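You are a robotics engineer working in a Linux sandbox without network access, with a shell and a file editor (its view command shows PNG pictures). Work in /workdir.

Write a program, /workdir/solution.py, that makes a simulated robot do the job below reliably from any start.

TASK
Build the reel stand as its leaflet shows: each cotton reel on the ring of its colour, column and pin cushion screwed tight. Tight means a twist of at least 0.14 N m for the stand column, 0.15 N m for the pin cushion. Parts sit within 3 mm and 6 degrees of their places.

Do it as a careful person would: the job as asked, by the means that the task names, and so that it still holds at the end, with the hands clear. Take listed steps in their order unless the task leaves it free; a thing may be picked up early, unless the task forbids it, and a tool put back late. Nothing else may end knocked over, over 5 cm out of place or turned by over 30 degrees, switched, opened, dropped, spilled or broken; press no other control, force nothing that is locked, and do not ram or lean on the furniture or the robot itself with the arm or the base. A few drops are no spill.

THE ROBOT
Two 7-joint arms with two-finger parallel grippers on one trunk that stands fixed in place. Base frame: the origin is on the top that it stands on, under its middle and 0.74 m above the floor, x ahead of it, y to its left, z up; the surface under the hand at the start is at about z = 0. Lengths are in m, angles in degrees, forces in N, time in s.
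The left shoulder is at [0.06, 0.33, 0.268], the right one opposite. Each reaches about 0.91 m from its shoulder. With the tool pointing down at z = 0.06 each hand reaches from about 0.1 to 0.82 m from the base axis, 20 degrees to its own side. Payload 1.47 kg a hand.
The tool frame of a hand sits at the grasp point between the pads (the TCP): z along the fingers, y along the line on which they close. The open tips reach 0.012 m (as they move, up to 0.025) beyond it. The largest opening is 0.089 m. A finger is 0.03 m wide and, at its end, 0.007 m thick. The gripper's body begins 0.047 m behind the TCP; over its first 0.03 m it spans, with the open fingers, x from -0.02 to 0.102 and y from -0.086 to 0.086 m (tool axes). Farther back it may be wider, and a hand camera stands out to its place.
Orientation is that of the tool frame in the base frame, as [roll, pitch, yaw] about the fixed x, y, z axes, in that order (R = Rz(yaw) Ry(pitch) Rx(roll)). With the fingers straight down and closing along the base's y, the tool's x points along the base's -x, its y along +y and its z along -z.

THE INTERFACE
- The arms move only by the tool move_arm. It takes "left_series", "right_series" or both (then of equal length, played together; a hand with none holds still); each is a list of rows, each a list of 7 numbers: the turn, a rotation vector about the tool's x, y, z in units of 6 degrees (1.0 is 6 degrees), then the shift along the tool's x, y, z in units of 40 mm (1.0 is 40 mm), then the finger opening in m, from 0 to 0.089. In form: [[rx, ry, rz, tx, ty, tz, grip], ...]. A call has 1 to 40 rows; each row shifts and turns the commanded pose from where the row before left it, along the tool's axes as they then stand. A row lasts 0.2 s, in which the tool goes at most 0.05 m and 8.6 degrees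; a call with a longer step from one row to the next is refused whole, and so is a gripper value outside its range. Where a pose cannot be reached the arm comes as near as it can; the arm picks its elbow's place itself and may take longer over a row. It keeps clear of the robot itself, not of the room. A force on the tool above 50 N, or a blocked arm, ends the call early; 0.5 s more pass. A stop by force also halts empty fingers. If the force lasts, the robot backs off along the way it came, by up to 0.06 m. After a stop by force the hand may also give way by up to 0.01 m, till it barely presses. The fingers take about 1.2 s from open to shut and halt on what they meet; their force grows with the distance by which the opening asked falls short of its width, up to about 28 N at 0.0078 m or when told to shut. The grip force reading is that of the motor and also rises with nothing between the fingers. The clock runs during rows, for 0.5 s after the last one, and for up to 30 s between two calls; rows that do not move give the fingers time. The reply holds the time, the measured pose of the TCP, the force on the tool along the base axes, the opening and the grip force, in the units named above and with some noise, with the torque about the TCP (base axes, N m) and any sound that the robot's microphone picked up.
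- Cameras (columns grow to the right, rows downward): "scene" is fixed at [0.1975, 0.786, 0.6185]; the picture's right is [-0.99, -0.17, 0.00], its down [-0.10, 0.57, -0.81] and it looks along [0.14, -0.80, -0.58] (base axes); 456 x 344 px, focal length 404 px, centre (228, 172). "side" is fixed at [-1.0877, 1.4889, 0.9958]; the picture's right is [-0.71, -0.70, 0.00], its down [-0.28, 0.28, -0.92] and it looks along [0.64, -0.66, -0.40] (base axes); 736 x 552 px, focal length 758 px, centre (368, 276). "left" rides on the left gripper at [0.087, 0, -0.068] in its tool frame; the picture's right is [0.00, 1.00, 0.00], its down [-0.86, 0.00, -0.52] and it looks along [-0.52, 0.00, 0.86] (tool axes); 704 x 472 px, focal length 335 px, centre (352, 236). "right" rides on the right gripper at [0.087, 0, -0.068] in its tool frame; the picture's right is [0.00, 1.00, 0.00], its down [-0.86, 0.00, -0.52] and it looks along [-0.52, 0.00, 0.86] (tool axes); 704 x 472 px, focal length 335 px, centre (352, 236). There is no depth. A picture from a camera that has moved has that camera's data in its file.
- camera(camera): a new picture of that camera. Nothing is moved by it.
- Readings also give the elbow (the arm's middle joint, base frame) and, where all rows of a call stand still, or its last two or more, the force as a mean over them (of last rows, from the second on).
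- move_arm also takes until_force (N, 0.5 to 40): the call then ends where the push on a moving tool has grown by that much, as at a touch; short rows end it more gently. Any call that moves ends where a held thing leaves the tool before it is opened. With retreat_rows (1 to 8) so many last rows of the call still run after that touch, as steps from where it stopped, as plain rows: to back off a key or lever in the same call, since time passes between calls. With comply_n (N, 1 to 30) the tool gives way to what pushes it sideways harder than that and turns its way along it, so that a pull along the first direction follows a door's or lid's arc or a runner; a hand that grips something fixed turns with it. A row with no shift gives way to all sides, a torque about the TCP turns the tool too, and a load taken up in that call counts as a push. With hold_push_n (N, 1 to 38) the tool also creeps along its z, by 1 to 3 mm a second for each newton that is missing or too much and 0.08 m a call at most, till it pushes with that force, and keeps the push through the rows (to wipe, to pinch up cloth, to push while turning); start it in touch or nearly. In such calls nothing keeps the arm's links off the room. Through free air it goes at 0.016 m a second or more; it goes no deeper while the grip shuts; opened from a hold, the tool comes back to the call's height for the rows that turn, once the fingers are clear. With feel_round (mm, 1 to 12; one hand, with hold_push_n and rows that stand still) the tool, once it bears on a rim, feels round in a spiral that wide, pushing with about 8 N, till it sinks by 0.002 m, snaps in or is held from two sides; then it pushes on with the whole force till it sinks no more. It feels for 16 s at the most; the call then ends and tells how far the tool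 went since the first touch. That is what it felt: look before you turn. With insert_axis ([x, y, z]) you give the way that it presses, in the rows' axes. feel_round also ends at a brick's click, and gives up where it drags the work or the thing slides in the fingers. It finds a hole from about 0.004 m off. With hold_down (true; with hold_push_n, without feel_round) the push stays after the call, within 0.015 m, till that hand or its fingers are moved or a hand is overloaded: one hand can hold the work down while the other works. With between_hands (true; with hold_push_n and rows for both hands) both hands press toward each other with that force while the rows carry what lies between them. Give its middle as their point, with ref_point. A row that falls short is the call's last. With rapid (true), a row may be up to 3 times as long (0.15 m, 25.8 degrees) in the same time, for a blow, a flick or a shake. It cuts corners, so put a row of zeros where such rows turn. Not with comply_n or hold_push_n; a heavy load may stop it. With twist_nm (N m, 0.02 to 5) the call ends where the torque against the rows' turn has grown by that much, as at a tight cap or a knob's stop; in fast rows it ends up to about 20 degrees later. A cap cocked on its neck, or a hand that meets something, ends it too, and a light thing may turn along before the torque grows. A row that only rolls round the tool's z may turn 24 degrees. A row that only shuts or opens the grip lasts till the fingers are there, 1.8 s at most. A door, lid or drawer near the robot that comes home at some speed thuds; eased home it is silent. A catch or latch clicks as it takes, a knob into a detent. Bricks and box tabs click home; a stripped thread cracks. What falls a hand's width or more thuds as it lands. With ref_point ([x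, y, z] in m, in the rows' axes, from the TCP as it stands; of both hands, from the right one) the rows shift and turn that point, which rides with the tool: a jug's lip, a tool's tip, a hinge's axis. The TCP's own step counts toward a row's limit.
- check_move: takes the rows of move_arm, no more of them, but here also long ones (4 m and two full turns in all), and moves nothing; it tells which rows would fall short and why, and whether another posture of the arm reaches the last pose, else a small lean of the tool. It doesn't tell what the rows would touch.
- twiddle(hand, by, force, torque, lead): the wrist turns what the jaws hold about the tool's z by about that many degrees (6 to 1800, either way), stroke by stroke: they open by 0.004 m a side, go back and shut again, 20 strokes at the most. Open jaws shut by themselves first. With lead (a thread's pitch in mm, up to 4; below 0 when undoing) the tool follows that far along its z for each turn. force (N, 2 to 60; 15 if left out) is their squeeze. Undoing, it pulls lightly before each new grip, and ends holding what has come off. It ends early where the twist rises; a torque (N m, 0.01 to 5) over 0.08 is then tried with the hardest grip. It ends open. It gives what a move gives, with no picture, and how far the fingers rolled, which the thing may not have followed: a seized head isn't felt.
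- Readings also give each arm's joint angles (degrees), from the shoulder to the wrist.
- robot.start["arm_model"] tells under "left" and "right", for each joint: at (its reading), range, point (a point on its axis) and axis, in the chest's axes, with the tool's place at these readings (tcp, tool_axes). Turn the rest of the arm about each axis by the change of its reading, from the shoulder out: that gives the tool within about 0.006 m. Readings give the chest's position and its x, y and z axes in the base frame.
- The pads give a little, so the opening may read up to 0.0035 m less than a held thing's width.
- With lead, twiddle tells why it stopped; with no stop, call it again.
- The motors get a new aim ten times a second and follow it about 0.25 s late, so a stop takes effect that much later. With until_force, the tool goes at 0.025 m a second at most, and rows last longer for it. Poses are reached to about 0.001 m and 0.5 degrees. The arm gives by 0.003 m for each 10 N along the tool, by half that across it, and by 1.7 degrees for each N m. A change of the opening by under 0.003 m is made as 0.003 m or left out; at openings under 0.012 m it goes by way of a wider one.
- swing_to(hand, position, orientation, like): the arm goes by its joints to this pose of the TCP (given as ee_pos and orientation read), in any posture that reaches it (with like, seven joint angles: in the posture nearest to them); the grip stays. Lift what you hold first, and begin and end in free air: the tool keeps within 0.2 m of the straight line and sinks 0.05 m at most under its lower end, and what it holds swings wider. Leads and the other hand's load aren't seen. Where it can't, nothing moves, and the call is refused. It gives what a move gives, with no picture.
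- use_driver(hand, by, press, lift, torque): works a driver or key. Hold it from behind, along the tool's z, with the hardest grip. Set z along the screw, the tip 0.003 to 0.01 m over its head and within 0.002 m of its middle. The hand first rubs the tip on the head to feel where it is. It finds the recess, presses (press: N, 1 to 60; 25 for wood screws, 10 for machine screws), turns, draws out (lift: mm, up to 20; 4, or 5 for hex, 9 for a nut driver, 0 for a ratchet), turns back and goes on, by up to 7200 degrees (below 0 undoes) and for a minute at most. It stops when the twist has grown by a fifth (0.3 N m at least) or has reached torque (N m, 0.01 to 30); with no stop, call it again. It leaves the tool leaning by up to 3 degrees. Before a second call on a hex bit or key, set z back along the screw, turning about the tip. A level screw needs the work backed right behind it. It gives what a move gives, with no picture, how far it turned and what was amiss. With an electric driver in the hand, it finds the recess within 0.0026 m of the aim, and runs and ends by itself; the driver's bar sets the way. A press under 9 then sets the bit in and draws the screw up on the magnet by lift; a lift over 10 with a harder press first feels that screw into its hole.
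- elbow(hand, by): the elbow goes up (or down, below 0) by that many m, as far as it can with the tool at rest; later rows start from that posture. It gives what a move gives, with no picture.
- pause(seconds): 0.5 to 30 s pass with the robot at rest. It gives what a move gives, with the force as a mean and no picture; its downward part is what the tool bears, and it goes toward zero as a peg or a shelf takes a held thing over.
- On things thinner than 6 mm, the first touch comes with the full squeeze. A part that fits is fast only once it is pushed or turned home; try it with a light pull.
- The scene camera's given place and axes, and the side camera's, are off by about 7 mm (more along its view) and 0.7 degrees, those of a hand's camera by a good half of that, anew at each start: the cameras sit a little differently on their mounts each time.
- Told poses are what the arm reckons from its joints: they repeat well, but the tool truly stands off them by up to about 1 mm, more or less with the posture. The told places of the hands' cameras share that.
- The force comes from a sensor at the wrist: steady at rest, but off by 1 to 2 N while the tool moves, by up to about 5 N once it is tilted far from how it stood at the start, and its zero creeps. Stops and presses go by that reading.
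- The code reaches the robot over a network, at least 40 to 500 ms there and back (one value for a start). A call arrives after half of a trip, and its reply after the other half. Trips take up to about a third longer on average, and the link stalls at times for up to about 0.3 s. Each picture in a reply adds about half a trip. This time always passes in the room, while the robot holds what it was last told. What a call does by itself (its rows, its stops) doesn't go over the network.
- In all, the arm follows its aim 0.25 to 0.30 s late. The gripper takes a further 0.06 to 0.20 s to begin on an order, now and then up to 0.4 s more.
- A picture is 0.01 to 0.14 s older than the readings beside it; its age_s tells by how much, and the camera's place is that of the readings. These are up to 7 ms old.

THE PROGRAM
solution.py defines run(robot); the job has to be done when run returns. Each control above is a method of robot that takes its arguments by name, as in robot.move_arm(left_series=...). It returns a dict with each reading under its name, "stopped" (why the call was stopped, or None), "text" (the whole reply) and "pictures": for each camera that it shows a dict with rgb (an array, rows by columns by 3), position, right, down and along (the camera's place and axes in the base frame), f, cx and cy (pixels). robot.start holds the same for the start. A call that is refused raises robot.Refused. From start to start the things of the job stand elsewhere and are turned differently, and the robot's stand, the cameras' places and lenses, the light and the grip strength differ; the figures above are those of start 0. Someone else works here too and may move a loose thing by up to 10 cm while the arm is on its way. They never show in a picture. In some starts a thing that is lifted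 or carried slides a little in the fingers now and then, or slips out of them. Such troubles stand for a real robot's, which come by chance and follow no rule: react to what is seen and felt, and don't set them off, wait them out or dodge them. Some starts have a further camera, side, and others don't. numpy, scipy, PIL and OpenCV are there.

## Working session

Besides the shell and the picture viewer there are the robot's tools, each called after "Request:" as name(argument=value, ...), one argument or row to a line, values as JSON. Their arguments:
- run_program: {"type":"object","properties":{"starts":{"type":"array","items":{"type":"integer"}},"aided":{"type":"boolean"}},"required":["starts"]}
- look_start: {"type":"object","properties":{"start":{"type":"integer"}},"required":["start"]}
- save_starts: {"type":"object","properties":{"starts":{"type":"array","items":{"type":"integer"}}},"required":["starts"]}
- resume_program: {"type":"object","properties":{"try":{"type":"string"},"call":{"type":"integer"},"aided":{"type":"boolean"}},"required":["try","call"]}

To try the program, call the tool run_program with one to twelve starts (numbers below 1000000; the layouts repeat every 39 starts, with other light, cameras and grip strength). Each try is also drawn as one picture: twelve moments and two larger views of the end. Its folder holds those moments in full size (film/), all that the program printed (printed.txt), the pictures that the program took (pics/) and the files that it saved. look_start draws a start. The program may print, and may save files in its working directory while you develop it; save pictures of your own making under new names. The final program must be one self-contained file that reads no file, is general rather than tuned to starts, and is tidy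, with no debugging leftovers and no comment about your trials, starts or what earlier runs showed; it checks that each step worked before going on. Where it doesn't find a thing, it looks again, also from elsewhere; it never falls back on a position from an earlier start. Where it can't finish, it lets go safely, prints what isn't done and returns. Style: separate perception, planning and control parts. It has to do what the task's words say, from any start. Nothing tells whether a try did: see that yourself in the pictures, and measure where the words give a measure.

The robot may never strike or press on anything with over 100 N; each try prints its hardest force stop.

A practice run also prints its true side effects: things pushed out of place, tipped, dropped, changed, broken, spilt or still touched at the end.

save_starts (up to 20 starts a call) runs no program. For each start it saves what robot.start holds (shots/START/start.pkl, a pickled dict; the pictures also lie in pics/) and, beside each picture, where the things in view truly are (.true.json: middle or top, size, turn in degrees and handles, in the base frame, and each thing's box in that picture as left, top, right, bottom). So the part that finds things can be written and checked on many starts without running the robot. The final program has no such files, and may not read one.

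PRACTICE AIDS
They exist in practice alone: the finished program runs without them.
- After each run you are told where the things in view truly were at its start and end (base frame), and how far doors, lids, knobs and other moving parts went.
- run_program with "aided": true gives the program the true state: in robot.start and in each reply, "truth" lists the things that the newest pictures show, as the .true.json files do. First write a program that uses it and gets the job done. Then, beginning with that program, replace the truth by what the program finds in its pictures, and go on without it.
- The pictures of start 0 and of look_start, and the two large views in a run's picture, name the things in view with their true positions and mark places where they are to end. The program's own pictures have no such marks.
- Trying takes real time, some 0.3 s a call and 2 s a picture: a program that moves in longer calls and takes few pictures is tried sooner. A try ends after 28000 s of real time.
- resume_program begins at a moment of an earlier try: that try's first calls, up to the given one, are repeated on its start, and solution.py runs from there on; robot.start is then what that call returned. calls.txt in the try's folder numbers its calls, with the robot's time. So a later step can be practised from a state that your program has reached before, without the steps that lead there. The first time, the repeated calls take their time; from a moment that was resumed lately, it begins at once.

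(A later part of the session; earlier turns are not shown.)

```bash
cd /workdir && cat src/c0_view.py src/c1_edges.py
```

```text
# =============================================================================
# Perception: pictures and the materials in them
# =============================================================================

# A colour is (log red/green, log blue/green, log brightness). Sheen and shade spread a material
# along a line in the first two: its pale end, its pure end, the line's width, the range of
# brightness and how common the material is.
COLOUR_LINES = {
    "wood": ((0.12, -0.16), (0.29, -0.45), 0.035, (4.1, 5.5), 1.0),
    "red": ((0.24, 0.05), (0.93, 0.03), 0.06, (3.5, 5.4), 0.7),
    "yellow": ((0.13, -0.36), (0.18, -0.91), 0.04, (3.8, 5.4), 0.5),
    "green": ((-0.19, -0.15), (-0.40, -0.38), 0.045, (3.4, 5.0), 0.4),
    "blue": ((-0.16, 0.22), (-0.34, 0.43), 0.035, (3.5, 5.2), 0.4),
    "purple": ((0.06, 0.16), (0.31, 0.45), 0.05, (3.4, 5.2), 0.4),
    "dark": ((0.17, -0.06), (0.37, -0.27), 0.04, (3.4, 4.8), 1.0),
    "grey": ((-0.01, 0.01), (0.03, -0.04), 0.028, (4.0, 5.6), 0.5),
    "hole": ((-0.05, 0.05), (0.25, -0.25), 0.12, (2.0, 3.2), 2.0),
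    "table": ((-0.08, 0.02), (-0.17, -0.09), 0.025, (3.9, 5.4), 2.0),
    "felt": ((-0.05, 0.08), (-0.11, 0.15), 0.02, (3.9, 5.4), 2.0),
}
MATERIALS = tuple(COLOUR_LINES)


class Palette:
    """A table of how likely each material is for each colour."""

    LOW, CELL, COUNT = np.float32([-0.7, -1.2, 2.0]), np.float32([0.0125, 0.0125, 0.25]), (150, 150, 15)

    def __init__(self):
        colours = self.LOW + (grid(*map(np.arange, self.COUNT)) + 0.5) * self.CELL
        noise = 1.2 * np.exp(-colours[:, 2])
        densities = []
        for pale, pure, width, (dim, bright), share in COLOUR_LINES.values():
            width = np.hypot(width, noise)
            off = rod_distance(colours[:, :2], pale, pure, 0) / width
            beyond = np.maximum(0, np.maximum(dim - colours[:, 2], colours[:, 2] - bright)) / 0.2
            area = width * (2.5 * width + np.linalg.norm(np.subtract(pure, pale)))
            densities.append(share / area * (1 + (off ** 2 + beyond ** 2) / 8) ** -5)
        total = np.sum(densities, 0) + 0.3
        self.chances = np.float32(np.transpose(densities) / total[:, None])
        self.log_density = np.log(total)

    def cells(self, colours):
        cells = np.clip(((colours - self.LOW) / self.CELL).astype(np.int32), 0, np.int32(self.COUNT) - 1)
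        return (cells[..., 0] * self.COUNT[1] + cells[..., 1]) * self.COUNT[2] + cells[..., 2]

    def cast_of(self, colours):
        """The colour cast whose removal makes the colours most like the known materials."""
        cast = np.zeros(3)
        for step in (0.02, 0.004):
            casts = cast + step * grid(np.arange(-9, 10), np.arange(-9, 10), [0])
            cast = casts[np.argmax([self.log_density[self.cells(colours - each)].mean() for each in casts])]
        return np.float32(cast)


PALETTE = Palette()


@dataclass(eq=False)
class Camera:
    """What is known of a hand's camera."""
    mount: np.ndarray = field(default_factory=CAMERA_MOUNT.copy)
    cast: np.ndarray = field(default_factory=lambda: np.zeros(3, np.float32))


class View:
    """One picture from a hand's camera."""

    def __init__(self, picture, camera, tool, opening, robot_hulls=()):
        self.camera, self.tool, self.opening, self.robot_hulls = camera, tool, opening, list(robot_hulls)
        self.focal, self.centre = picture["f"], np.array([picture["cx"], picture["cy"]])
        self.rgb = picture["rgb"]
        self.size = np.array(self.rgb.shape[1::-1])
        smooth = cv2.GaussianBlur(self.rgb.astype(np.float32), (0, 0), 0.7)
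        self.colours = smooth @ np.float32([[0.33, 1.2, 0.6], [0.33, -1.2, 0.6], [0.33, 0, -1.2]])
        self.slant = self._slant()
        self.classify()

    def _slant(self):
        """At each pixel the cosine and sine of twice the direction across an edge, fading where there is none."""
        soft = cv2.GaussianBlur(self.colours, (0, 0), 0.8)
        across, down = (cv2.Sobel(soft, cv2.CV_32F, *order, scale=1 / 8) for order in ((1, 0), (0, 1)))
        doubled = np.dstack([(across ** 2 - down ** 2).sum(-1), (2 * across * down).sum(-1)])
        return cv2.GaussianBlur(doubled / ((across ** 2 + down ** 2).sum(-1, keepdims=True) + 4.0 ** 2), (0, 0), 0.7)

    def log_colours(self):
        logs = np.log(cv2.GaussianBlur(self.rgb.astype(np.float32), (0, 0), 0.9) + 8)
        return logs @ np.float32([[1, 0, 1 / 3], [-1, -1, 1 / 3], [0, 1, 1 / 3]])

    def classify(self):
        self.cells = PALETTE.cells(self.log_colours() - self.camera.cast)

    @property
    def pose(self):
        return self.tool @ self.camera.mount

    @property
    def eye(self):
        return self.pose[:3, 3]

    def project(self, points):
        local = carry(inverse(self.pose), points)
        return self.focal * local[..., :2] / np.maximum(local[..., 2:], MM) + self.centre

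    def colours_at(self, pixels):
        return cv2.remap(self.colours, np.float32(pixels - 0.5), None, cv2.INTER_LINEAR,
                         borderMode=cv2.BORDER_REPLICATE)

    def lookup(self, image, pixels):
        columns, rows = (np.clip(pixels[..., k], 0, self.size[k] - 1).astype(np.intp) for k in (0, 1))
        return image[rows, columns]

    def chance(self, pixels, material):
        return PALETTE.chances[self.lookup(self.cells, pixels), material]

    def sees(self, points, occluders=()):
        """Which points lie in the picture, hidden neither by the fingers nor by the occluders."""
        pixels = self.project(points)
        seen = ((pixels > 4) & (pixels < self.size - 4)).all(-1)
        local, eye = carry(inverse(self.tool), points), self.camera.mount[:3, 3]
        for low, high in finger_boxes(self.opening):
            seen &= ~ray_hits_box(eye, local, low, high)
        eye = self.eye
        for thing in occluders:
            if seen.any():
                seen[seen] = ~thing.hides(eye, points[seen])
        return seen

    def finger_hulls(self):
        return [carry(self.tool, grid(*box.T)) for box in finger_boxes(self.opening)]

    def clear_of(self, hulls):
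        """Mask of the pixels that show none of these convex bodies."""
        mask = np.zeros(self.size[::-1], np.uint8)
        mask[2:-2, 2:-2] = 1
        for corners in hulls:
            corners = corners[carry(inverse(self.pose), corners)[:, 2] > 10 * MM]
            if len(corners) > 2:
                outline = cv2.convexHull(np.int32(np.clip(self.project(corners), -9000, 9000)))
                cv2.fillConvexPoly(mask, outline, 0)
        return cv2.erode(mask, np.ones((3, 3), np.uint8))


def balance_colours(camera, views):
    colours = np.vstack([view.log_colours()[5:view.size[1] * 6 // 10:13, 5::17].reshape(-1, 3) for view in views])
    camera.cast = PALETTE.cast_of(colours)
    for view in views:
        view.classify()
# =============================================================================
# Perception: fitting a thing's outline to the edges in pictures
# =============================================================================

@dataclass
class Edges:
    """Points of a thing where a picture should show an edge."""
    points: np.ndarray
    tangents: np.ndarray
    inward: np.ndarray
    material: np.ndarray

    def __getitem__(self, keep):
        return Edges(*(values[keep] for values in vars(self).values()))

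    @staticmethod
    def join(pieces):
        return Edges(*(np.concatenate(values) for values in zip(*(vars(piece).values() for piece in pieces))))


def spokes(radius, spacing):
    angles = np.linspace(0, 2 * np.pi, int(np.clip(2 * np.pi * radius / spacing, 12, 120)), endpoint=False)
    return np.column_stack([np.cos(angles), np.sin(angles), 0 * angles])


def circle_edges(centre, radius, material, spacing=3 * MM):
    out = spokes(radius, spacing)
    return Edges(centre + radius * out, np.cross(UP, out), -out, np.full(len(out), MATERIALS.index(material)))


def turned_edges(part, eye, spacing=2 * MM):
    """Silhouette, rims and material borders of a turned part, seen from a point of its own frame."""
    shape, pieces = part.shape, []
    corners, runs, normals = shape.outline, shape.runs, shape.normals
    materials = [MATERIALS.index(name) for name in part.materials]
    off_axis, azimuth = max(np.hypot(eye[0], eye[1]), 1e-6), np.arctan2(eye[1], eye[0])
    for k, (radius, height) in enumerate(corners):
        if normals[k, 0] > 0.1:
            count = max(1, int(np.linalg.norm(runs[k]) / spacing))
            r, h = (corners[k] + (np.arange(count)[:, None] + 0.5) / count * runs[k]).T
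            cosine = (r - normals[k, 1] / normals[k, 0] * (eye[2] - h)) / off_axis
            r, h, swing = r[abs(cosine) < 1], h[abs(cosine) < 1], np.arccos(cosine[abs(cosine) < 1])
            for side in (-1, 1):
                out = np.column_stack([np.cos(azimuth + side * swing), np.sin(azimuth + side * swing), 0 * r])
                pieces.append(Edges(r[:, None] * out + h[:, None] * UP, unit(runs[k, 0] * out + runs[k, 1] * UP),
                                    -normals[k, 0] * out - normals[k, 1] * UP, np.full(len(r), materials[k])))
        if radius > 0:
            out = spokes(radius, spacing)
            points = radius * out + height * UP
            below, above = (((n[0] * out + n[1] * UP) * (eye - points)).sum(1) > 0 for n in normals[[k - 1, k]])
            ridge = runs[k] @ normals[k - 1] < -0.7 * np.linalg.norm(runs[k])
            keep = below | above if ridge or materials[k - 1] != materials[k] else below ^ above
            use_above = above & ~(below & (materials[k - 1] < materials[k]))
            into = np.where(use_above[:, None], runs[k], -runs[k - 1])
            pieces.append(Edges(points, np.cross(UP, out), unit(into[:, :1] * out + into[:, 1:] * UP),
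                                np.where(use_above, materials[k], materials[k - 1]))[keep])
    edges = Edges.join(pieces)
    ray = edges.points[:, None] + np.geomspace(MM, 2 * shape.bound, 20)[:, None] * unit(eye - edges.points)[:, None]
    return edges[shape.distance(ray).min(1) > -0.5 * MM]


def foot_edges(_foot, _eye):
    return Edges.join([circle_edges(ring_place(colour), RING_RADIUS, colour) for colour in COLOURS])


def placed_edges(part, place, eye, spacing=2 * MM):
    """The edges of a part that has this place in the frame of the eye."""
    edges, back = turned_edges(part, carry(inverse(place), eye), spacing), place[:3, :3].T
    return Edges(carry(place, edges.points), edges.tangents @ back, edges.inward @ back, edges.material)


def stand_edges(fitted):
    """The outline of the foot with these parts on it."""
    return lambda foot, eye: Edges.join([foot_edges(foot, eye)] + [placed_edges(part, part.seat, eye, 3 * MM) for part in fitted])


def polygon_edges(corners, material):
    corners = np.asarray(corners, float)
    return Edges.join([line_edges(start, end, unit(corners.mean(0) - (start + end) / 2), material)
                       for start, end in zip(corners, np.roll(corners, -1, 0))])


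def rectangle(half_x, half_y, z):
    return np.array([[-1, -1, 1], [1, -1, 1], [1, 1, 1], [-1, 1, 1]]) * [half_x, half_y, z]


def board_edges(_board, _eye):
    return polygon_edges(rectangle(*(BOARD_SIZE[:2] / 2 - BOARD_FRAME), BOARD_SIZE[2]), "felt")


def block_edges(_block, _eye):
    return polygon_edges(rectangle(*(BLOCK_SIZE[:2] / 2), BLOCK_SIZE[2]), "wood")


def leaflet_edges(_leaflet, _eye):
    return polygon_edges(LEAFLET_FACE, "grey")


def line_edges(start, end, inward, material, spacing=5 * MM):
    points = np.linspace(start, end, int(np.linalg.norm(np.subtract(end, start)) / spacing) + 2)[1:-1]
    return Edges(points, np.tile(unit(np.subtract(end, start)), (len(points), 1)),
                 np.tile(inward, (len(points), 1)), np.full(len(points), MATERIALS.index(material)))


def find_edges(view, body, edges, reach):
    """Search across each expected edge, up to reach pixels: its normal, offset and strength."""
    points = carry(body, edges.points)
    pixels = view.project(points)
    along = unit(view.project(points + 0.1 * MM * edges.tangents @ body[:3, :3].T) - pixels)
    normals = along @ [[0, 1], [-1, 0]]
    inward = view.project(points + 0.1 * MM * edges.inward @ body[:3, :3].T) - pixels
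    normals *= np.where((normals * inward).sum(1, keepdims=True) > 0, -1, 1)
    step = 0.5 if reach <= 4 else 1.0
    half = int(2 / step)
    offsets = np.arange(-reach - 2, reach + 2 + step / 2, step)
    probes = pixels[:, None] + offsets[:, None] * normals[:, None]
    colours = sum(view.colours_at(probes + k * along[:, None]) for k in (-1, 0, 1)) / 3
    chances = view.chance(probes, edges.material[:, None])
    count = len(offsets) - 2 * half

    def fall(values, span):
        return sum(values[:, half - k:half - k + count] - values[:, half + k:half + k + count]
                   for k in range(1, span + 1)) / span

    contrast = np.linalg.norm(fall(colours, half // 2), axis=-1)
    offsets = offsets[half:-half]
    merit = np.sqrt(contrast) * (0.35 + fall(chances, half)) * np.exp(-0.5 * (offsets / reach) ** 2)
    peaks = np.zeros_like(contrast, bool)
    peaks[:, 1:-1] = (contrast[:, 1:-1] >= contrast[:, :-2]) & (contrast[:, 1:-1] > contrast[:, 2:])
    best = np.clip(np.where(peaks, merit, -1).argmax(1), 1, count - 2)
    rows = np.arange(len(best))
    before, here, after = (contrast[rows, best + k] for k in (-1, 0, 1))
    fine = np.clip(0.5 * (before - after) / np.minimum(before - 2 * here + after, -1e-6), -0.5, 0.5)
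    strength = np.clip(merit[rows, best] / 4, 0, 1) * peaks[rows, best]
    return normals, offsets[best] + step * fine, strength


def visible_edges(view, thing, body, outline, occluders):
    eye = carry(inverse(body), view.eye)
    edges = outline(thing, eye)
    return edges[view.sees(carry(body, edges.points), occluders)]


def edge_equations(view, body, edges, reach):
    """Pixel offsets to the edges found, their weights, and their derivatives by body and camera."""
    normals, offsets, strength = find_edges(view, body, edges, reach)
    local = carry(inverse(view.pose) @ body, edges.points)
    by_point = view.focal / local[:, 2:] * np.column_stack([normals, -(normals * local[:, :2]).sum(1) / local[:, 2]])
    in_body = by_point @ (view.pose[:3, :3].T @ body[:3, :3])
    by_body = np.hstack([in_body, np.cross(edges.points, in_body)])
    by_camera = -np.hstack([by_point, np.cross(local, by_point)])
    return offsets, strength, by_body, by_camera


@dataclass
class Fit:
    """A fitted pose, the share and number of edges that bear it out, and how far it is off in units of the spread."""
    pose: np.ndarray
    support: float
    count: int
    strain: float = 0.0


def fit_outline(views, thing, outline, spread, reaches=(8, 5, 3, 2, 2), occluders=(), camera=None, start=(0,) * 6):
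    """Move a thing, beginning with the start step, until its outline lies on the edges in the views.

    spread is how far it may be off; like start, six figures in its own axes, in mm and degrees.
    All edges may seem a little too far out or in. With a camera, its mount is corrected as well."""
    units = np.repeat([MM, np.radians(1)], 3)
    sigma = np.concatenate([np.maximum(spread, 1e-3) * units, [0.8], np.repeat([8, 0.7], 3) * units])[:13 if camera else 7]
    total = np.pad(start * units, (0, len(sigma) - 6))
    body = nudged(thing.pose, total[:6])
    views = [view for view in views if not isinstance(thing, Part) or view.sees(thing.hull()).any()]
    for reach in reaches:
        seen = [(view, visible_edges(view, thing, body, outline, occluders)) for view in views]
        rows = [edge_equations(view, body, edges, reach) for view, edges in seen if len(edges.points)]
        if not rows:
            return Fit(body, 0.0, 0)
        offsets, strength, by_body, by_camera = (np.concatenate(column) for column in zip(*rows))
        jacobian = np.column_stack([by_body, np.ones(len(offsets)), by_camera])[:, :len(sigma)]
        step, total[6] = np.zeros(len(sigma)), 0
        for scale in np.geomspace(reach, max(0.5, reach / 5), 6):
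            weights = 0.5 * strength / (1 + ((offsets - jacobian @ step) / scale) ** 2) ** 2
            step = np.linalg.solve((jacobian.T * weights) @ jacobian + np.diag(sigma ** -2),
                                   (jacobian.T * weights) @ offsets - total / sigma ** 2)
        total += step
        body = nudged(body, step[:6])
        if camera:
            camera.mount = nudged(camera.mount, step[7:])
    support = strength * (np.abs(offsets - jacobian @ step) < 0.9)
    return Fit(body, float(support.mean()), len(support), float(np.linalg.norm(total[:6] / sigma[:6])))
```

```bash
cd /workdir && cat src/c2_find.py src/c3_parts.py
```

```text
# =============================================================================
# Perception: finding the board, the block, the leaflet and the foot
# =============================================================================

TABLE_AREA = np.array([[-0.06, -0.70], [0.72, 0.66]])


def area_round(point, reach):
    return point[:2] + [[-reach], [reach]]


class Evidence:
    """Views, less the pixels that show the robot or things that are known already."""

    def __init__(self, views, known=()):
        self.views, hulls = list(views), [thing.hull() for thing in known]
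        self.masks = {view: view.clear_of(view.finger_hulls() + view.robot_hulls + hulls) for view in self.views}

    def shown(self, view, points, pixels):
        return view.lookup(self.masks[view], pixels)

    def read(self, view, points, materials):
        """At the points: whether the view shows them, and the chance of the materials there."""
        pixels = view.project(points)
        shown = self.shown(view, points, pixels)
        return shown, shown * view.chance(pixels, materials)

    def read_edges(self, view, points, tangents):
        """At the points: whether the view shows them, and how clearly an edge runs along the tangents."""
        pixels = view.project(points)
        shown = self.shown(view, points, pixels)
        x, y = np.moveaxis(unit(view.project(points + MM * tangents) - pixels), -1, 0)
        slant = view.lookup(view.slant, pixels)
        return shown, shown * (slant[..., 0] * (y * y - x * x) - slant[..., 1] * 2 * x * y)

    def showing(self, point, radius):
        """The views that may show something within the radius of the point."""
        around = point + radius * np.vstack([np.zeros(3), np.eye(3), -np.eye(3)])
        return [view for view in self.views if self.shown(view, around, view.project(around)).any()]

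    def peaks(self, material, height, size, area, count, scene=None):
        """Places in the area where the views agree on a patch of the material."""
        cell = 4 * MM
        xs, ys = (np.arange(low, high, cell) for low, high in area.T)
        points = grid(xs, ys, [height])
        shown, chances = np.sum([self.read(view, points, MATERIALS.index(material)) for view in self.views], 0)
        inner, outer = (ndimage.gaussian_filter((chances / (shown + 1)).reshape(len(xs), len(ys)), width * size / cell)
                        for width in (0.7, 2.5))
        patches = inner - 0.9 * outer
        tops = ((patches == ndimage.maximum_filter(patches, 7)) * patches).ravel() * (scene.likelihood(points) if scene else 1)
        order = np.argsort(-tops)[:count]
        return points[order[tops[order] > 0.015]]


class LayeredEvidence(Evidence):
    """Views in which known things hide only what lies behind them; slower, but right amid other things."""

    def __init__(self, views, known=()):
        self.views, self.known = list(views), list(known)

    def shown(self, view, points, pixels):
        return view.sees(points.reshape(-1, 3), self.known).reshape(points.shape[:-1])


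def climb(score, starts, spread, rounds=6, tries=40):
    """Improve each start by ever smaller random steps; the best figures of all, and their score."""
    random = np.random.default_rng(0)
    starts = np.array(starts, float)
    for k in range(rounds):
        steps = random.normal(size=(len(starts), tries, starts.shape[1])) * spread * 0.62 ** k
        steps[:, 0] = 0
        candidates = starts[:, None] + steps
        scores = score(candidates.reshape(-1, starts.shape[1])).reshape(len(starts), tries)
        starts, best = candidates[np.arange(len(starts)), scores.argmax(1)], scores.max(1)
        keep = np.argsort(-best)[:max(2, len(starts) // 2)]
        starts, best = starts[keep], best[keep]
    return starts[0], float(best[0])


def find_pattern(evidence, pattern, starts, spread):
    """The level pose in which a pattern best explains the views; starts are x, y, z and turn."""
    points, materials, weights = (np.concatenate(column) for column in zip(*(
        (spots, np.full(len(spots), MATERIALS.index(name)), np.full(len(spots), weight / len(spots)))
        for spots, name, weight in pattern)))

    def score(figures):
        turns = Rotation.from_euler("z", figures[:, 3:], degrees=True).as_matrix()
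        world = figures[:, None, :3] + points @ turns.transpose(0, 2, 1)
        shown, chances = np.sum([evidence.read(view, world, materials) for view in evidence.views], 0)
        return chances @ weights / (shown @ np.maximum(weights, 0) + 0.25)

    starts = np.array(starts, float)
    if not len(starts):
        return pose(), 0.0
    best, quality = climb(score, starts[np.argsort(-score(starts))[:6]], spread, rounds=7)
    return pose(best[:3], turn(UP, best[3])), quality


def border(corners, count):
    """As many points on each side of a polygon, so that its short sides count as much as its long ones."""
    return np.vstack([np.linspace(start, end, count + 2)[1:-1] for start, end in zip(corners, np.roll(corners, -1, 0))])


def find_board(evidence):
    half = BOARD_SIZE[:2] / 2
    pattern = [(border(rectangle(*(half - inset), BOARD_SIZE[2]), 10), name, weight) for inset, name, weight in
               ((0.011, "felt", 0.4), (0.022, "felt", 0.3), (0.05, "felt", 0.3), (0, "felt", -0.3), (-0.012, "felt", -0.2))]
    spots = evidence.peaks("felt", BOARD_SIZE[2], 0.12, TABLE_AREA, 1)
    starts = [(x + dx, y + dy, 0, yaw) for x, y, _ in spots
              for dx, dy, yaw in grid([-0.03, 0, 0.03], np.linspace(-0.15, 0.15, 21), range(-30, 31, 6))]
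    place, quality = find_pattern(evidence, pattern, starts, [0.015, 0.02, 0, 3])
    return Box(place, BOARD_SIZE), quality


def find_block(evidence, board, area):
    half, top = BLOCK_SIZE[:2] / 2, BLOCK_SIZE[2]
    pattern = [(border(rectangle(*(half - 4 * MM), top), 9), "wood", 0.6),
               (grid([0], PIN_SPACING * np.arange(-2, 3), top + np.array([0.015, 0.03, 0.045])), "wood", 0.4),
               (border(rectangle(*(half + 6 * MM), top), 7), "wood", -0.5)]
    starts = [(x, y + dy, BOARD_SIZE[2], bearing(board.pose[:3, 0]))
              for x, y, _ in evidence.peaks("wood", BOARD_SIZE[2] + top, 0.03, area, 4)
              for dy in np.linspace(-0.06, 0.06, 7)]
    place, quality = find_pattern(evidence, pattern, starts, [0.01, 0.015, 0, 3])
    return Box(place, BLOCK_SIZE), quality


def find_leaflet(evidence, board):
    def on_face(across, up):
        return np.array([LEAFLET_FACE[0] * [1, 0, 1] + y * EY + s * unit(LEAFLET_FACE[3] - LEAFLET_FACE[0])
                         for y, s in grid(across, up)])

    half = LEAFLET_SIZE[1] / 2
    along, rising = np.linspace(-half + 0.01, half - 0.01, 21), np.linspace(0.01, 0.12, 8)
    pattern = [(on_face(along, [0.005, 0.014]), "grey", 0.6), (on_face([0.006 - half, half - 0.006], rising), "grey", 0.4),
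               (on_face(along, [-0.008]), "grey", -0.5), (on_face([-0.008 - half, half + 0.008], rising), "grey", -0.4)]
    starts = [(*carry(board.pose, [BOARD_SIZE[0] / 2 + x, y, 0]), bearing(board.pose[:3, 0]))
              for x, y in grid(np.arange(0, 0.12, 0.01), np.arange(-0.2, 0.21, 0.02))]
    place, quality = find_pattern(evidence, pattern, starts, [0.008, 0.015, 0, 3])
    return Leaflet(place), quality


def best_fitting(views, guesses, outline):
    """Of the guesses at a thing that lies flat, the one that the views bear out best, with its outline fitted."""
    fits = [(fit_outline(views, guess, outline, [6, 6, 0, 0, 0, 2]), guess) for guess in guesses if guess]
    fit, guess = max(fits, key=lambda each: each[0].support * each[0].count)
    return replace(guess, pose=fit.pose)


def find_foot(evidence, area=TABLE_AREA):
    ring = spokes(1, 0.8)
    pattern = [(ring_place(colour) + 0.7 * RING_RADIUS * ring, colour, 0.14) for colour in COLOURS]
    pattern.append((0.025 * ring + FOOT_TOP * UP, "dark", 0.3))
    starts = [(*(spot - turn(UP, yaw) @ ring_place(colour))[:2], BOARD_SIZE[2], yaw) for colour in ("yellow", "red", "blue")
              for spot in evidence.peaks(colour, BOARD_SIZE[2] + FOOT_TOP, 0.012, area, 3) for yaw in range(0, 360, 10)]
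    place, quality = find_pattern(evidence, pattern, starts, [0.005, 0.005, 0.002, 5])
    return Part("foot", place), quality
# =============================================================================
# Perception: finding the small parts, on the table, on the stand and in the hand
# =============================================================================

REST_TILTS = {"column": (90, 0), "pin": (90,), "reel": (0, 90, 60), "thimble": (0, 90, 130, 180),
              "dish": (0, 180), "cushion": (0, 70, 165)}
# The material by which a part is first spotted, the height at which, and the size of its patch.
TELLTALES = {"column": ("dark", 0.020, 0.014), "pin": ("wood", 0.009, 0.005), "reel": ("thread", 0.025, 0.010),
             "thimble": ("grey", 0.016, 0.006), "dish": ("wood", 0.015, 0.024), "cushion": ("red", 0.034, 0.016)}


class Looks:
    """For each angle between a part's axis and the eye: points that show it, points just beside it, and its edges."""

    STEP, INSIDE, BESIDE, EDGES = 5, 64, 24, 64

    def __init__(self, kind):
        part = Part(kind, pose(), COLOURS[0])
        self.shape = part.shape
        towards = [np.array([np.sin(a), 0, np.cos(a)]) for a in np.radians(np.arange(0, 181, self.STEP))]
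        self.points, self.segments = map(np.array, zip(*map(self._surface, towards)))
        self.weights = np.repeat([1 / self.INSIDE, -0.6 / self.BESIDE], [self.INSIDE, self.BESIDE])
        outlines = [turned_edges(part, self.shape.middle + 0.2 * toward, MM) for toward in towards]
        counts = np.array([len(edges.points) for edges in outlines])
        outlines = [edges[np.linspace(0, count - 1, self.EDGES).astype(int)] for edges, count in zip(outlines, counts)]
        self.edge_points = np.array([edges.points - self.shape.middle for edges in outlines])
        self.edge_tangents = np.array([edges.tangents for edges in outlines])
        self.edge_lengths = counts / counts.mean()

    def _surface(self, toward):
        shape = self.shape
        spread = (np.arange(1000)[:, None] * [0.7548777, 0.5698403]) % 1 * 2 - 1
        half = np.array([shape.radius, shape.radius * abs(toward[2]) + shape.height / 2 * toward[0]]) + 6 * MM
        probe = (spread * half) @ [EY, np.cross(toward, EY)] + shape.bound * toward
        nearest, least = probe.copy(), np.full(len(probe), np.inf)
        for _ in range(24):
            distance = shape.distance(probe + shape.middle)
            nearer = (distance < least) & (least > 0.3 * MM)
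            nearest[nearer], least[nearer] = probe[nearer], distance[nearer]
            probe = probe - np.maximum(distance, 0.3 * MM)[:, None] * toward
        chosen = nearest[np.concatenate([np.resize(np.flatnonzero(least <= 0.3 * MM), self.INSIDE),
                                         np.resize(np.flatnonzero((least > 2 * MM) & (least < 6 * MM)), self.BESIDE)])]
        section = np.column_stack([np.hypot(chosen[:, 0], chosen[:, 1]), chosen[:, 2] + shape.middle[2]])
        return chosen, np.argmin([rod_distance(section, corner, corner + run, 0)
                                  for corner, run in zip(shape.outline, shape.runs)], 0)

    def facing(self, eye, middles, axes):
        """For parts with these middles and axes: which of the looks the eye sees, and in what axes."""
        toward = unit(eye - middles)
        cosine = (toward * axes).sum(1)
        side = unit(toward - cosine[:, None] * axes + 1e-9)
        angles = np.round(np.degrees(np.arccos(np.clip(cosine, -1, 1))) / self.STEP).astype(int)
        return angles, np.stack([side, np.cross(axes, side), axes], 1)


LOOKS = {kind: Looks(kind) for kind in FITTINGS}


def match_terms(evidence, part, middles, axes):
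    """For each place of the part: how well the materials agree, how well the edges, and in how many views."""
    looks = LOOKS[part.kind]
    materials = np.array([MATERIALS.index(name) for name in part.materials])[looks.segments]
    colour, coloured, edge, edged = np.zeros((4, len(middles)))
    for view in evidence.showing(middles.mean(0), part.shape.bound + np.ptp(middles, axis=0).max() / 2):
        angles, frames = looks.facing(view.eye, middles, axes)
        shown, chances = evidence.read(view, middles[:, None] + looks.points[angles] @ frames, materials[angles])
        colour += chances @ looks.weights
        coloured += shown @ np.maximum(looks.weights, 0)
        shown, clearness = evidence.read_edges(view, middles[:, None] + looks.edge_points[angles] @ frames,
                                               looks.edge_tangents[angles] @ frames)
        edge += shown.mean(1) * 0.25 + (clearness - 0.25 * shown).mean(1) * looks.edge_lengths[angles]
        edged += shown.mean(1)
    return colour / (coloured + 0.2), edge / (edged + 0.2), coloured


def match_part(evidence, part, middles, axes):
    colour, edge, _ = match_terms(evidence, part, middles, axes)
    return (colour + edge) / 2


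def judge(views, part, others):
    """How well the views bear out the part where it is thought to be, from 0 to 1."""
    return float(match_part(LayeredEvidence(views, others), part, part.middle[None], part.axis[None])[0])


def thread_colour(views, reel, others):
    """The colour of a reel's thread, and its share of all the votes."""
    looks, evidence, votes = LOOKS["reel"], LayeredEvidence(views, others), np.full(len(COLOURS), 1e-6)
    for view in views:
        (angle,), (frame,) = looks.facing(view.eye, reel.middle[None], reel.axis[None])
        thread = (np.array(reel.shape.materials)[looks.segments[angle]] == "thread") & (looks.weights > 0)
        points = reel.middle + looks.points[angle, thread] @ frame
        votes += [evidence.read(view, points, MATERIALS.index(colour))[1].sum() for colour in COLOURS]
    return COLOURS[votes.argmax()], votes.max() / (votes.sum() + 2)


def resting(shape, scene, figures):
    """Middles and axes of a shape that lies on the floor; figures are x, y, azimuth and tilt."""
    azimuth, tilt = np.radians(figures[:, 2:].T)
    axes = np.column_stack([np.sin(tilt) * np.cos(azimuth), np.sin(tilt) * np.sin(azimuth), np.cos(tilt)])
    across = np.column_stack([-np.sin(azimuth), np.cos(azimuth), 0 * tilt])
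    rims = (shape.rings(8) - shape.middle) @ np.stack([np.cross(across, axes), across, axes], 1)
    rims[..., :2] += figures[:, None, :2]
    return np.column_stack([figures[:, :2], (scene.floor(rims) - rims[..., 2]).max(1)]), axes


def centred(shape, middle, axis):
    return pose(middle - shape.middle[2] * axis, axes_along(axis))


def rest_pose(shape, scene, spot, azimuth, tilt):
    (middle,), (axis,) = resting(shape, scene, np.array([[*spot[:2], azimuth, tilt]], float))
    return centred(shape, middle, axis)


def rest_near(evidence, scene, part, spot, tilt, reach):
    """The best way for the part to rest near the spot at about that tilt, and its match."""
    starts = [(*spot[:2], azimuth, tilt) for azimuth in range(0, 360, 45 if tilt % 180 else 120)]
    best, score = climb(lambda figures: match_part(evidence, part, *resting(part.shape, scene, figures)),
                        starts, [reach, reach, 22, 6 if tilt % 180 or part.kind == "dish" else 0], rounds=7)
    return rest_pose(part.shape, scene, best[:2], *best[2:]), score


def hovering(scene, part):
    """How far the part's lowest point is above the floor."""
    rims = carry(part.pose, part.shape.rings(24))
    return float((rims[:, 2] - scene.floor(rims)).min())


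def polished(views, part, guess, others, spread=(3, 3, 3, 8, 8, 0)):
    """A copy of the part with its outline fitted from a guess, and how well the views bear it out."""
    trial = replace(part, pose=guess)
    trial.pose = fit_outline(views, trial, turned_edges, spread, (5, 3, 2, 2), others).pose
    return trial, judge(views, trial, others)


def clashes(part, others):
    """Whether the part would take up the room of another thing."""
    core = np.array([part.at(share * part.shape.height) for share in (0.25, 0.5, 0.75)])
    return any(other.distance(core).min() < 0 or (isinstance(other, Part) and other.kind == part.kind
               and np.linalg.norm(other.middle - part.middle) < 1.4 * part.shape.radius) for other in others)


def find_part(views, scene, part, area=TABLE_AREA, hints=()):
    """The pose in which a loose part best explains the views, and how well, from 0 to 1."""
    others, (material, height, size) = scene.things(but=[part]), TELLTALES[part.kind]
    evidence = Evidence(views, [thing for thing in others if thing is not scene.foot or part.kind == "column"]
                        + (scene.frame() if part.kind == "pin" else []))
    spots = [*hints, *evidence.peaks(part.colour if material == "thread" else material, height, size, area, 6, scene)]
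    guesses = []
    for k, spot in enumerate(spots):
        if all(np.linalg.norm((spot - earlier)[:2]) > size for earlier in spots[:k]):
            guesses += [rest_near(evidence, scene, part, spot, tilt, 0.6 * size + 2 * MM) for tilt in REST_TILTS[part.kind]]
        if guesses and max(score for _, score in guesses) > 0.6:
            break
    guesses = [guess for guess, _ in sorted(guesses, key=lambda each: -each[1])[:4]]
    guesses += [part.pose] * (len(hints) > 0)
    if part.kind == "column" and guesses:
        guesses.append(pose(carry(guesses[0], COLUMN_BODY * UP), axes_along(-guesses[0][:3, 2])))
    results = [(part.pose, 0.0)]
    for guess in guesses:
        trial, score = polished(views, part, guess, others)
        in_the_open = match_terms(evidence, trial, trial.middle[None], trial.axis[None])[2] > 0.3
        if in_the_open and not clashes(trial, others):
            results.append((trial.pose, score * scene.likelihood(trial.middle)
                            - 0.02 * max(0, abs(hovering(scene, trial)) / MM - 2.5)))
    return max(results, key=lambda result: result[1])


def find_on_mates(views, scene, part):
    """The same for a part that sits on or over its seat, or for a pin in the block."""
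    fitting, others = FITTINGS[part.kind], scene.things(but=[part])
    guesses = [scene.seat(part, raised) for raised in np.arange(0, fitting.entry + MM, 5 * MM)]
    if part.kind == "pin":
        guesses += [place for place in scene.pin_places() if not any(
            separation(place, pose(pin.pose[:3, 3]))[0] < 0.01 for pin in scene.all("pin") if pin is not part)]
    guesses = sorted(guesses, key=lambda guess: -judge(views, replace(part, pose=guess), others))[:2]
    trial, score = max((polished(views, part, guess, others, (0.4, 0.4, 3, 1, 1, 0)) for guess in guesses),
                       key=lambda result: result[1])
    return trial.pose, score


def find_in_hand(view, part, hold):
    """How a held part lies in the tool frame now, and how well the view bears that out.

    One view tells little along its line of sight, so the least slide and swivel that explain it are taken."""
    pinch = pose([0, 0, fingertip_reach(view.opening) - 10 * MM])
    place, pads = inverse(pinch) @ hold, Box(view.tool @ pinch, np.zeros(3))
    down = -UP @ view.tool[:3, :3]
    spread = [1.2 + 3 * abs(down[0]), 0.4, 1.2 + 3 * abs(down[2]), 0.7, 3, 0.7]
    results = []
    for slide, swivel in grid([0, 5, 11], [0, -7, 7, -18, 18]):
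        fit = fit_outline([view], pads, lambda _, eye: placed_edges(part, place, eye), spread, (5, 3, 2, 2),
                          start=[slide * down[0], 0, slide * down[2], 0, swivel, 0])
        trial = replace(part, pose=fit.pose @ place)
        score = judge([view], trial, ())
        results.append((inverse(view.tool) @ trial.pose, score, score - 0.03 * fit.strain))
    return max(results, key=lambda result: result[2])[:2]


def straightened(scene, part):
    """The part's pose, without the small tilt that cannot be there if it stands on a level floor."""
    level = np.ptp(scene.floor(carry(part.pose, 0.5 * part.shape.radius * spokes(1, 1)))) < MM
    stands = level and part.tilt < (3 if part.kind == "dish" else 8) and hovering(scene, part) < 3 * MM
    return centred(part.shape, part.middle, UP) if stands and not scene.stored(part) else part.pose


def judge_foot(views, scene):
    return fit_outline(views, scene.foot, foot_edges, [1, 1, 1, 0.5, 0.5, 1], (3, 2), scene.stand()[1:]).support
```

```bash
cd /workdir && cat src/d_kin.py src/e1_plan.py
```

```text
# =============================================================================
# Planning: kinematics
# =============================================================================

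class Kinematics:
    """One arm's joints, worked out for many postures at once."""

    def __init__(self, model, chest):
        self.zero = np.radians(model["at"])
        self.limits = np.radians(model["range"])
        self.points = carry(chest, model["point"])
        self.axes = unit(model["axis"]) @ chest[:3, :3].T
        tool_axes = Rotation.from_matrix(np.transpose(model["tool_axes"])).as_matrix()
        self.tool = chest @ pose(model["tcp"], tool_axes)
        self.shoulder = self.points[1]
        self.cross = np.array([np.cross(np.eye(3), axis) for axis in self.axes])
        self.link_of, self.link_spheres = self._skin()

    def _skin(self):
        p, a = self.points, self.axes
        wrist_end = p[6] - 0.09 * self.tool[:3, 2]
        forearm = p[4] + ((p[3] - p[4]) @ a[4]) * a[4]
        pieces = [(0, spheres([p[1] - 0.035 * a[1], p[1] + 0.035 * a[1]], 0.058)),
                  (1, spheres(np.linspace(p[1], p[2], 5)[1:], 0.065)),
                  (2, spheres([p[3] - 0.045 * a[3], p[3] + 0.045 * a[3]], 0.06)),
                  (3, spheres(np.linspace(forearm, p[4], 6)[:-1], 0.055)),
                  (4, spheres([p[4] - 0.04 * a[5], p[4] + 0.04 * a[5]], 0.052)),
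                  (5, spheres([wrist_end, (wrist_end + p[6]) / 2], 0.048))]
        return (np.concatenate([[link] * len(s) for link, s in pieces]),
                np.vstack([s for _, s in pieces]))

    def links(self, joints):
        """Each link's displacement from the model's posture: (postures, 7, 4, 4)."""
        change = (np.atleast_2d(joints) - self.zero)[..., None, None]
        spin = np.eye(3) + np.sin(change) * self.cross + (1 - np.cos(change)) * (self.cross @ self.cross)
        moves = np.zeros(spin.shape[:2] + (4, 4))
        moves[..., :3, :3], moves[..., 3, 3] = spin, 1
        moves[..., :3, 3] = self.points - np.einsum("njab,jb->nja", spin, self.points)
        for j in range(1, 7):
            moves[:, j] = moves[:, j - 1] @ moves[:, j]
        return moves

    def tools(self, joints):
        return self.links(joints)[:, 6] @ self.tool

    def body(self, joints):
        """Spheres that cover the arm: (postures, spheres, 4)."""
        moves = self.links(joints)[:, self.link_of]
        centres = np.einsum("nsab,sb->nsa", moves[..., :3, :3], self.link_spheres[:, :3]) + moves[..., :3, 3]
        radii = np.broadcast_to(self.link_spheres[:, 3:], centres.shape[:2] + (1,))
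        return np.concatenate([centres, radii], -1)

    def _jacobian(self, joints):
        moves = self.links(joints)
        tools = moves[:, 6] @ self.tool
        axes = np.einsum("njab,jb->nja", moves[..., :3, :3], self.axes)
        points = np.einsum("njab,jb->nja", moves[..., :3, :3], self.points) + moves[..., :3, 3]
        linear = np.cross(axes, tools[:, None, :3, 3] - points)
        return tools, np.concatenate([linear, 0.3 * axes], -1).transpose(0, 2, 1)

    def solve(self, targets, seeds, rounds=40, margin=np.radians(6)):
        """Postures near the seeds that reach the targets, and which of them do."""
        joints = np.array(seeds, float)
        low, high = self.limits[:, 0] + margin, self.limits[:, 1] - margin
        for _ in range(rounds + 1):
            joints = np.clip(joints, low, high)
            tools, jacobian = self._jacobian(joints)
            spin = Rotation.from_matrix(targets[..., :3, :3] @ tools[:, :3, :3].transpose(0, 2, 1))
            error = np.hstack([targets[..., :3, 3] - tools[:, :3, 3], 0.3 * spin.as_rotvec()])
            miss = np.linalg.norm(error, axis=1)
            if miss.max() < 2e-4:
                break
            pull = np.einsum("nij,ni->nj", jacobian, error)
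            pinned = ((joints <= low) & (pull < 0)) | ((joints >= high) & (pull > 0))
            jacobian = jacobian * ~pinned[:, None]
            damped = jacobian @ jacobian.transpose(0, 2, 1) + 4e-4 * np.eye(6)
            step = np.einsum("nij,ni->nj", jacobian, np.linalg.solve(damped, error[..., None])[..., 0])
            joints += step / np.maximum(1, np.abs(step).max(1, keepdims=True) / 0.35)
        return np.clip(joints, low, high), miss < 1e-3

    def seeds(self, target):
        """Elbow-up first guesses for a tool pose."""
        wrist = target[:3, 3] - 0.25 * target[:3, 2] - self.shoulder
        swivel = np.arctan2(wrist[1], wrist[0]) * np.sign(self.axes[0, 2])
        return np.array([[swivel - 0.8 * lean, bend, lean, 2.1, 0, 1.2, roll]
                         for lean, bend in ((0, 0.0), (0.9, 0.2), (-0.9, 0.2)) for roll in (-2.1, 0.0, 2.1)])

    def awkwardness(self, joints):
        """Low for postures with the elbow up, far from joint limits and singularities."""
        joints = np.atleast_2d(joints)
        room = np.minimum(joints - self.limits[:, 0], self.limits[:, 1] - joints)
        _, jacobian = self._jacobian(joints)
        weakest = np.linalg.svd(jacobian, compute_uv=False)[:, -1]
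        return ((np.clip(0.45 - room, 0, None) / 0.3) ** 2).sum(1) + 0.15 * (joints[:, 2] ** 2 + joints[:, 4] ** 2) \
            + (np.clip(0.12 - weakest, 0, None) / 0.05) ** 2
# =============================================================================
# Planning: free space, postures and ways
# =============================================================================

ARMS_APART = 0.037  # the robot does not let its arms come nearer to each other


def post_distance(points, x, y, radius, top):
    over = np.stack([np.hypot(points[..., 0] - x, points[..., 1] - y) - radius, points[..., 2] - top], -1)
    return np.linalg.norm(np.maximum(over, 0), axis=-1) + np.minimum(over.max(-1), 0)


def mast_distance(points):
    return np.minimum.reduce([
        post_distance(points, -0.01, 0, 0.049, 0.05), post_distance(points, -0.01, 0, 0.036, 0.09),
        box_distance(points - [-0.03, 0, 0.095], np.array([0.092, 0.03, 0.013])),
        rod_distance(points, [-0.005, 0, 0.1], [-0.18, 0, 0.83], 0.02)])


def pedestal_distance(points, shoulder):
    return np.minimum.reduce([post_distance(points, shoulder[0], shoulder[1], 0.065, 0.012),
                              post_distance(points, shoulder[0], shoulder[1], 0.052, shoulder[2] + 0.05)])


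def placed(poses, balls):
    """Spheres of a frame at each of its poses: (poses, spheres, 4)."""
    centres = np.einsum("nab,sb->nsa", poses[:, :3, :3], balls[:, :3]) + poses[:, None, :3, 3]
    return np.concatenate([centres, np.broadcast_to(balls[:, 3:], centres.shape[:2] + (1,))], -1)


def sphere_gap(balls, others):
    gaps = np.linalg.norm(balls[:, :, None, :3] - others[:, :3], axis=-1) - balls[:, :, None, 3] - others[:, 3]
    return gaps.min((1, 2))


class Space:
    """Tells how far a hand, its load and its arm stay from everything else."""

    def __init__(self, scene, arms):
        self.scene, self.arms = scene, arms

    def room_gap(self, balls, ignore=(), floor=True):
        centres, radii = balls[..., :3], balls[..., 3]
        gap = (centres[..., 2] - radii).min(1) + (0 if floor else 1)
        low, high = centres.min((0, 1)), centres.max((0, 1))
        for thing in self.scene.things(but=ignore) + ([self.scene.board] if floor and self.scene.board else []):
            if isinstance(thing, Part):
                apart = np.linalg.norm(thing.middle - np.clip(thing.middle, low, high))
                if apart > thing.shape.bound + radii.max() + 0.04:
                    continue
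            gap = np.minimum(gap, (thing.distance(centres) - radii).min(1))
        return gap

    def stand_gap(self, balls):
        centres = balls[..., :3]
        nearest = np.minimum.reduce([mast_distance(centres)] + [
            pedestal_distance(centres, arm.kinematics.shoulder) for arm in self.arms.values()])
        return (nearest - balls[..., 3]).min(1)

    def robot_hulls(self, arm):
        """Convex bodies round what the arm's camera may see of the robot, but for its own hand."""
        other = self.other(arm)
        hulls = [np.vstack([each.kinematics.shoulder * [1, 1, k] + 0.068 * spokes(1, 0.5) for k in (0, 1.2)])
                 for each in self.arms.values()]
        hulls += [np.vstack([[-0.01, 0, z] + 0.052 * spokes(1, 0.5) for z in (0, 0.1)]),
                  grid([-0.125, 0.065], [-0.032, 0.032], [0.08, 0.11]),
                  carry(other.pose, grid([-0.06, 0.115], [-0.06, 0.06], [-0.2, -0.047])),
                  carry(other.pose, grid([-0.02, 0.02], [-0.08, 0.08], [-0.05, 0.025]))]
        return hulls

    def other(self, arm):
        return next(each for each in self.arms.values() if each is not arm)

    def hand_gap(self, tools, opening, ignore=(), floor=True):
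        """Clearance of the hand at each tool pose; without floor, the fingers may come close to that."""
        tools = np.asarray(tools).reshape(-1, 4, 4)
        fingers, palm = placed(tools, finger_spheres(opening)), placed(tools, PALM + [0, 0, 0, 2 * MM])
        return np.minimum.reduce([self.room_gap(fingers, ignore, floor), self.room_gap(palm, ignore),
                                  self.stand_gap(np.hstack([fingers, palm])) - 8 * MM])

    def arm_gap(self, arm, joints):
        """Clearance of the arm from the room, and of arm and hand from the robot, its other arm waiting."""
        body, links = arm.kinematics.body(joints), arm.kinematics.link_of
        palm = placed(arm.kinematics.tools(joints), PALM)
        fingers = placed(arm.kinematics.tools(joints), finger_spheres(WIDE_OPEN)[::4])
        other = self.other(arm)
        other_hand = np.vstack([PALM, finger_spheres(WIDE_OPEN)[::4]])
        others = np.vstack([other.kinematics.body(other.waiting)[0],
                            placed(other.kinematics.tools(other.waiting), other_hand)[0]])
        folded = np.linalg.norm(palm[:, :, None, :3] - body[:, None, links <= 1, :3], axis=-1) \
            - palm[:, :, None, 3] - body[:, None, links <= 1, 3]
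        return np.minimum.reduce([
            self.room_gap(body[:, links >= 2]), self.stand_gap(body[:, links >= 4]),
            (mast_distance(body[..., :3]) - body[..., 3]).min(1),
            sphere_gap(np.hstack([body, palm]), others) - ARMS_APART, folded.min((1, 2)),
            (pedestal_distance(fingers[..., :3], other.kinematics.shoulder) - fingers[..., 3]).min(1) - ARMS_APART])

    def postures(self, arm, tools, start=None):
        """The best chain of postures through the tool poses, with its cost; None if there is none."""
        kinematics = arm.kinematics
        joints = kinematics.seeds(tools[0]) if start is None else start[None]
        cost, chain = np.zeros(len(joints)), []
        for tool in tools:
            before, (joints, reached) = joints, kinematics.solve(tool, joints)
            if chain:
                reached &= np.abs(joints - before).max(1) < 1.6
            gap = self.arm_gap(arm, joints)
            reached &= gap > 8 * MM
            if not reached.any():
                return None
            chain = [link[reached] for link in chain + [joints]]
            joints = chain[-1]
            cramped = (np.maximum(0, 0.04 - gap[reached]) / 0.025) ** 2
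            cost = np.maximum(cost[reached], kinematics.awkwardness(joints) + cramped)
        cost = cost + 0.04 * np.abs(chain[0] - arm.joints).max(1)
        best = cost.argmin()
        return [link[best] for link in chain], float(cost[best])

    def sweep_gap(self, arm, start, end):
        """Least clearance on a swing, less the margin that the uncertain middle of a swing needs."""
        span = np.abs(end - start).max()
        share = np.linspace(0, 1, int(span / 0.06) + 3)
        joints = start + share[:, None] * (end - start)
        tools = arm.kinematics.tools(joints)
        balls = np.vstack([finger_spheres(arm.opening), PALM] + ([arm.load_spheres()] if arm.load else []))
        balls = placed(tools, balls)
        gaps = np.array([self.room_gap(balls, [arm.load]), self.stand_gap(balls), self.arm_gap(arm, joints) + 15 * MM])
        margin = np.minimum(25 * MM, 0.06 * span * np.minimum(share, 1 - share))
        cramped_start = np.minimum(0, gaps[:, :1] - 6 * MM) * np.clip(2 - 2.5 * share, 0, 1)
        line = tools[0, :3, 3] + share[:, None] * (tools[-1, :3, 3] - tools[0, :3, 3])
        strays = np.linalg.norm(tools[:, :3, 3] - line, axis=1).max() > 0.17
        sinks = tools[:, 2, 3].min() < min(tools[0, 2, 3], tools[-1, 2, 3]) - 0.04
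        return -1.0 if strays or sinks else float((gaps - margin - cramped_start).min())

    def _raised(self, arm, joints):
        """Free postures above the given one, with the tool turned the same."""
        kinematics = arm.kinematics
        tool = kinematics.tools(joints)[0]
        offsets = [0.05 * UP, 0.12 * UP, 0.22 * UP] + [rise * UP + out * side for side in (EX, EY, -EX, -EY)
                                                       for rise, out in ((0.04, 0.05), (0.14, 0.11))]
        targets = np.array([shifted(tool, offset) for offset in offsets])
        raised, reached = kinematics.solve(targets, np.tile(joints, (len(targets), 1)))
        return list(raised[reached & (self.arm_gap(arm, raised) > 0) & (self.hand_gap(targets, arm.opening, [arm.load]) > 0)])

    def way(self, arm, goal, barred=()):
        """Postures to swing through to the goal, the goal included; None if no free way is found.

        barred lists pairs of postures between which the arm will not swing."""
        def free(first, second):
            return not any(np.abs(np.subtract(pair, [first, second])).max() < 0.05 for pair in barred) \
                and self.sweep_gap(arm, first, second) > 0

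        start = arm.joints
        nodes = [start, goal]
        if free(start, goal):
            return [goal]
        nodes += self._raised(arm, start) + self._raised(arm, goal)
        for share in (0.5, 0.33, 0.67):
            middle = start + share * (goal - start)
            for bend, elbow, wrist in ((-0.2, 2.0, 1.4), (-0.5, 2.1, 1.6)):
                nodes.append(np.array([middle[0], bend, middle[2] / 2, elbow, middle[4] / 2, wrist, middle[6]]))
        length = np.abs(np.array(nodes)[:, None] - np.array(nodes)).max(-1) + 0.6
        checked = {}
        while True:
            distances, parents = dijkstra(length, indices=0, return_predecessors=True)
            if not np.isfinite(distances[1]):
                return None
            path = [1]
            while path[0] != 0:
                path.insert(0, parents[path[0]])
            for a, b in zip(path, path[1:]):
                if (a, b) not in checked:
                    checked[a, b] = free(nodes[a], nodes[b])
                if not checked[a, b]:
                    length[a, b] = length[b, a] = np.inf
                    break
            else:
                return [nodes[index] for index in path[1:]]
```

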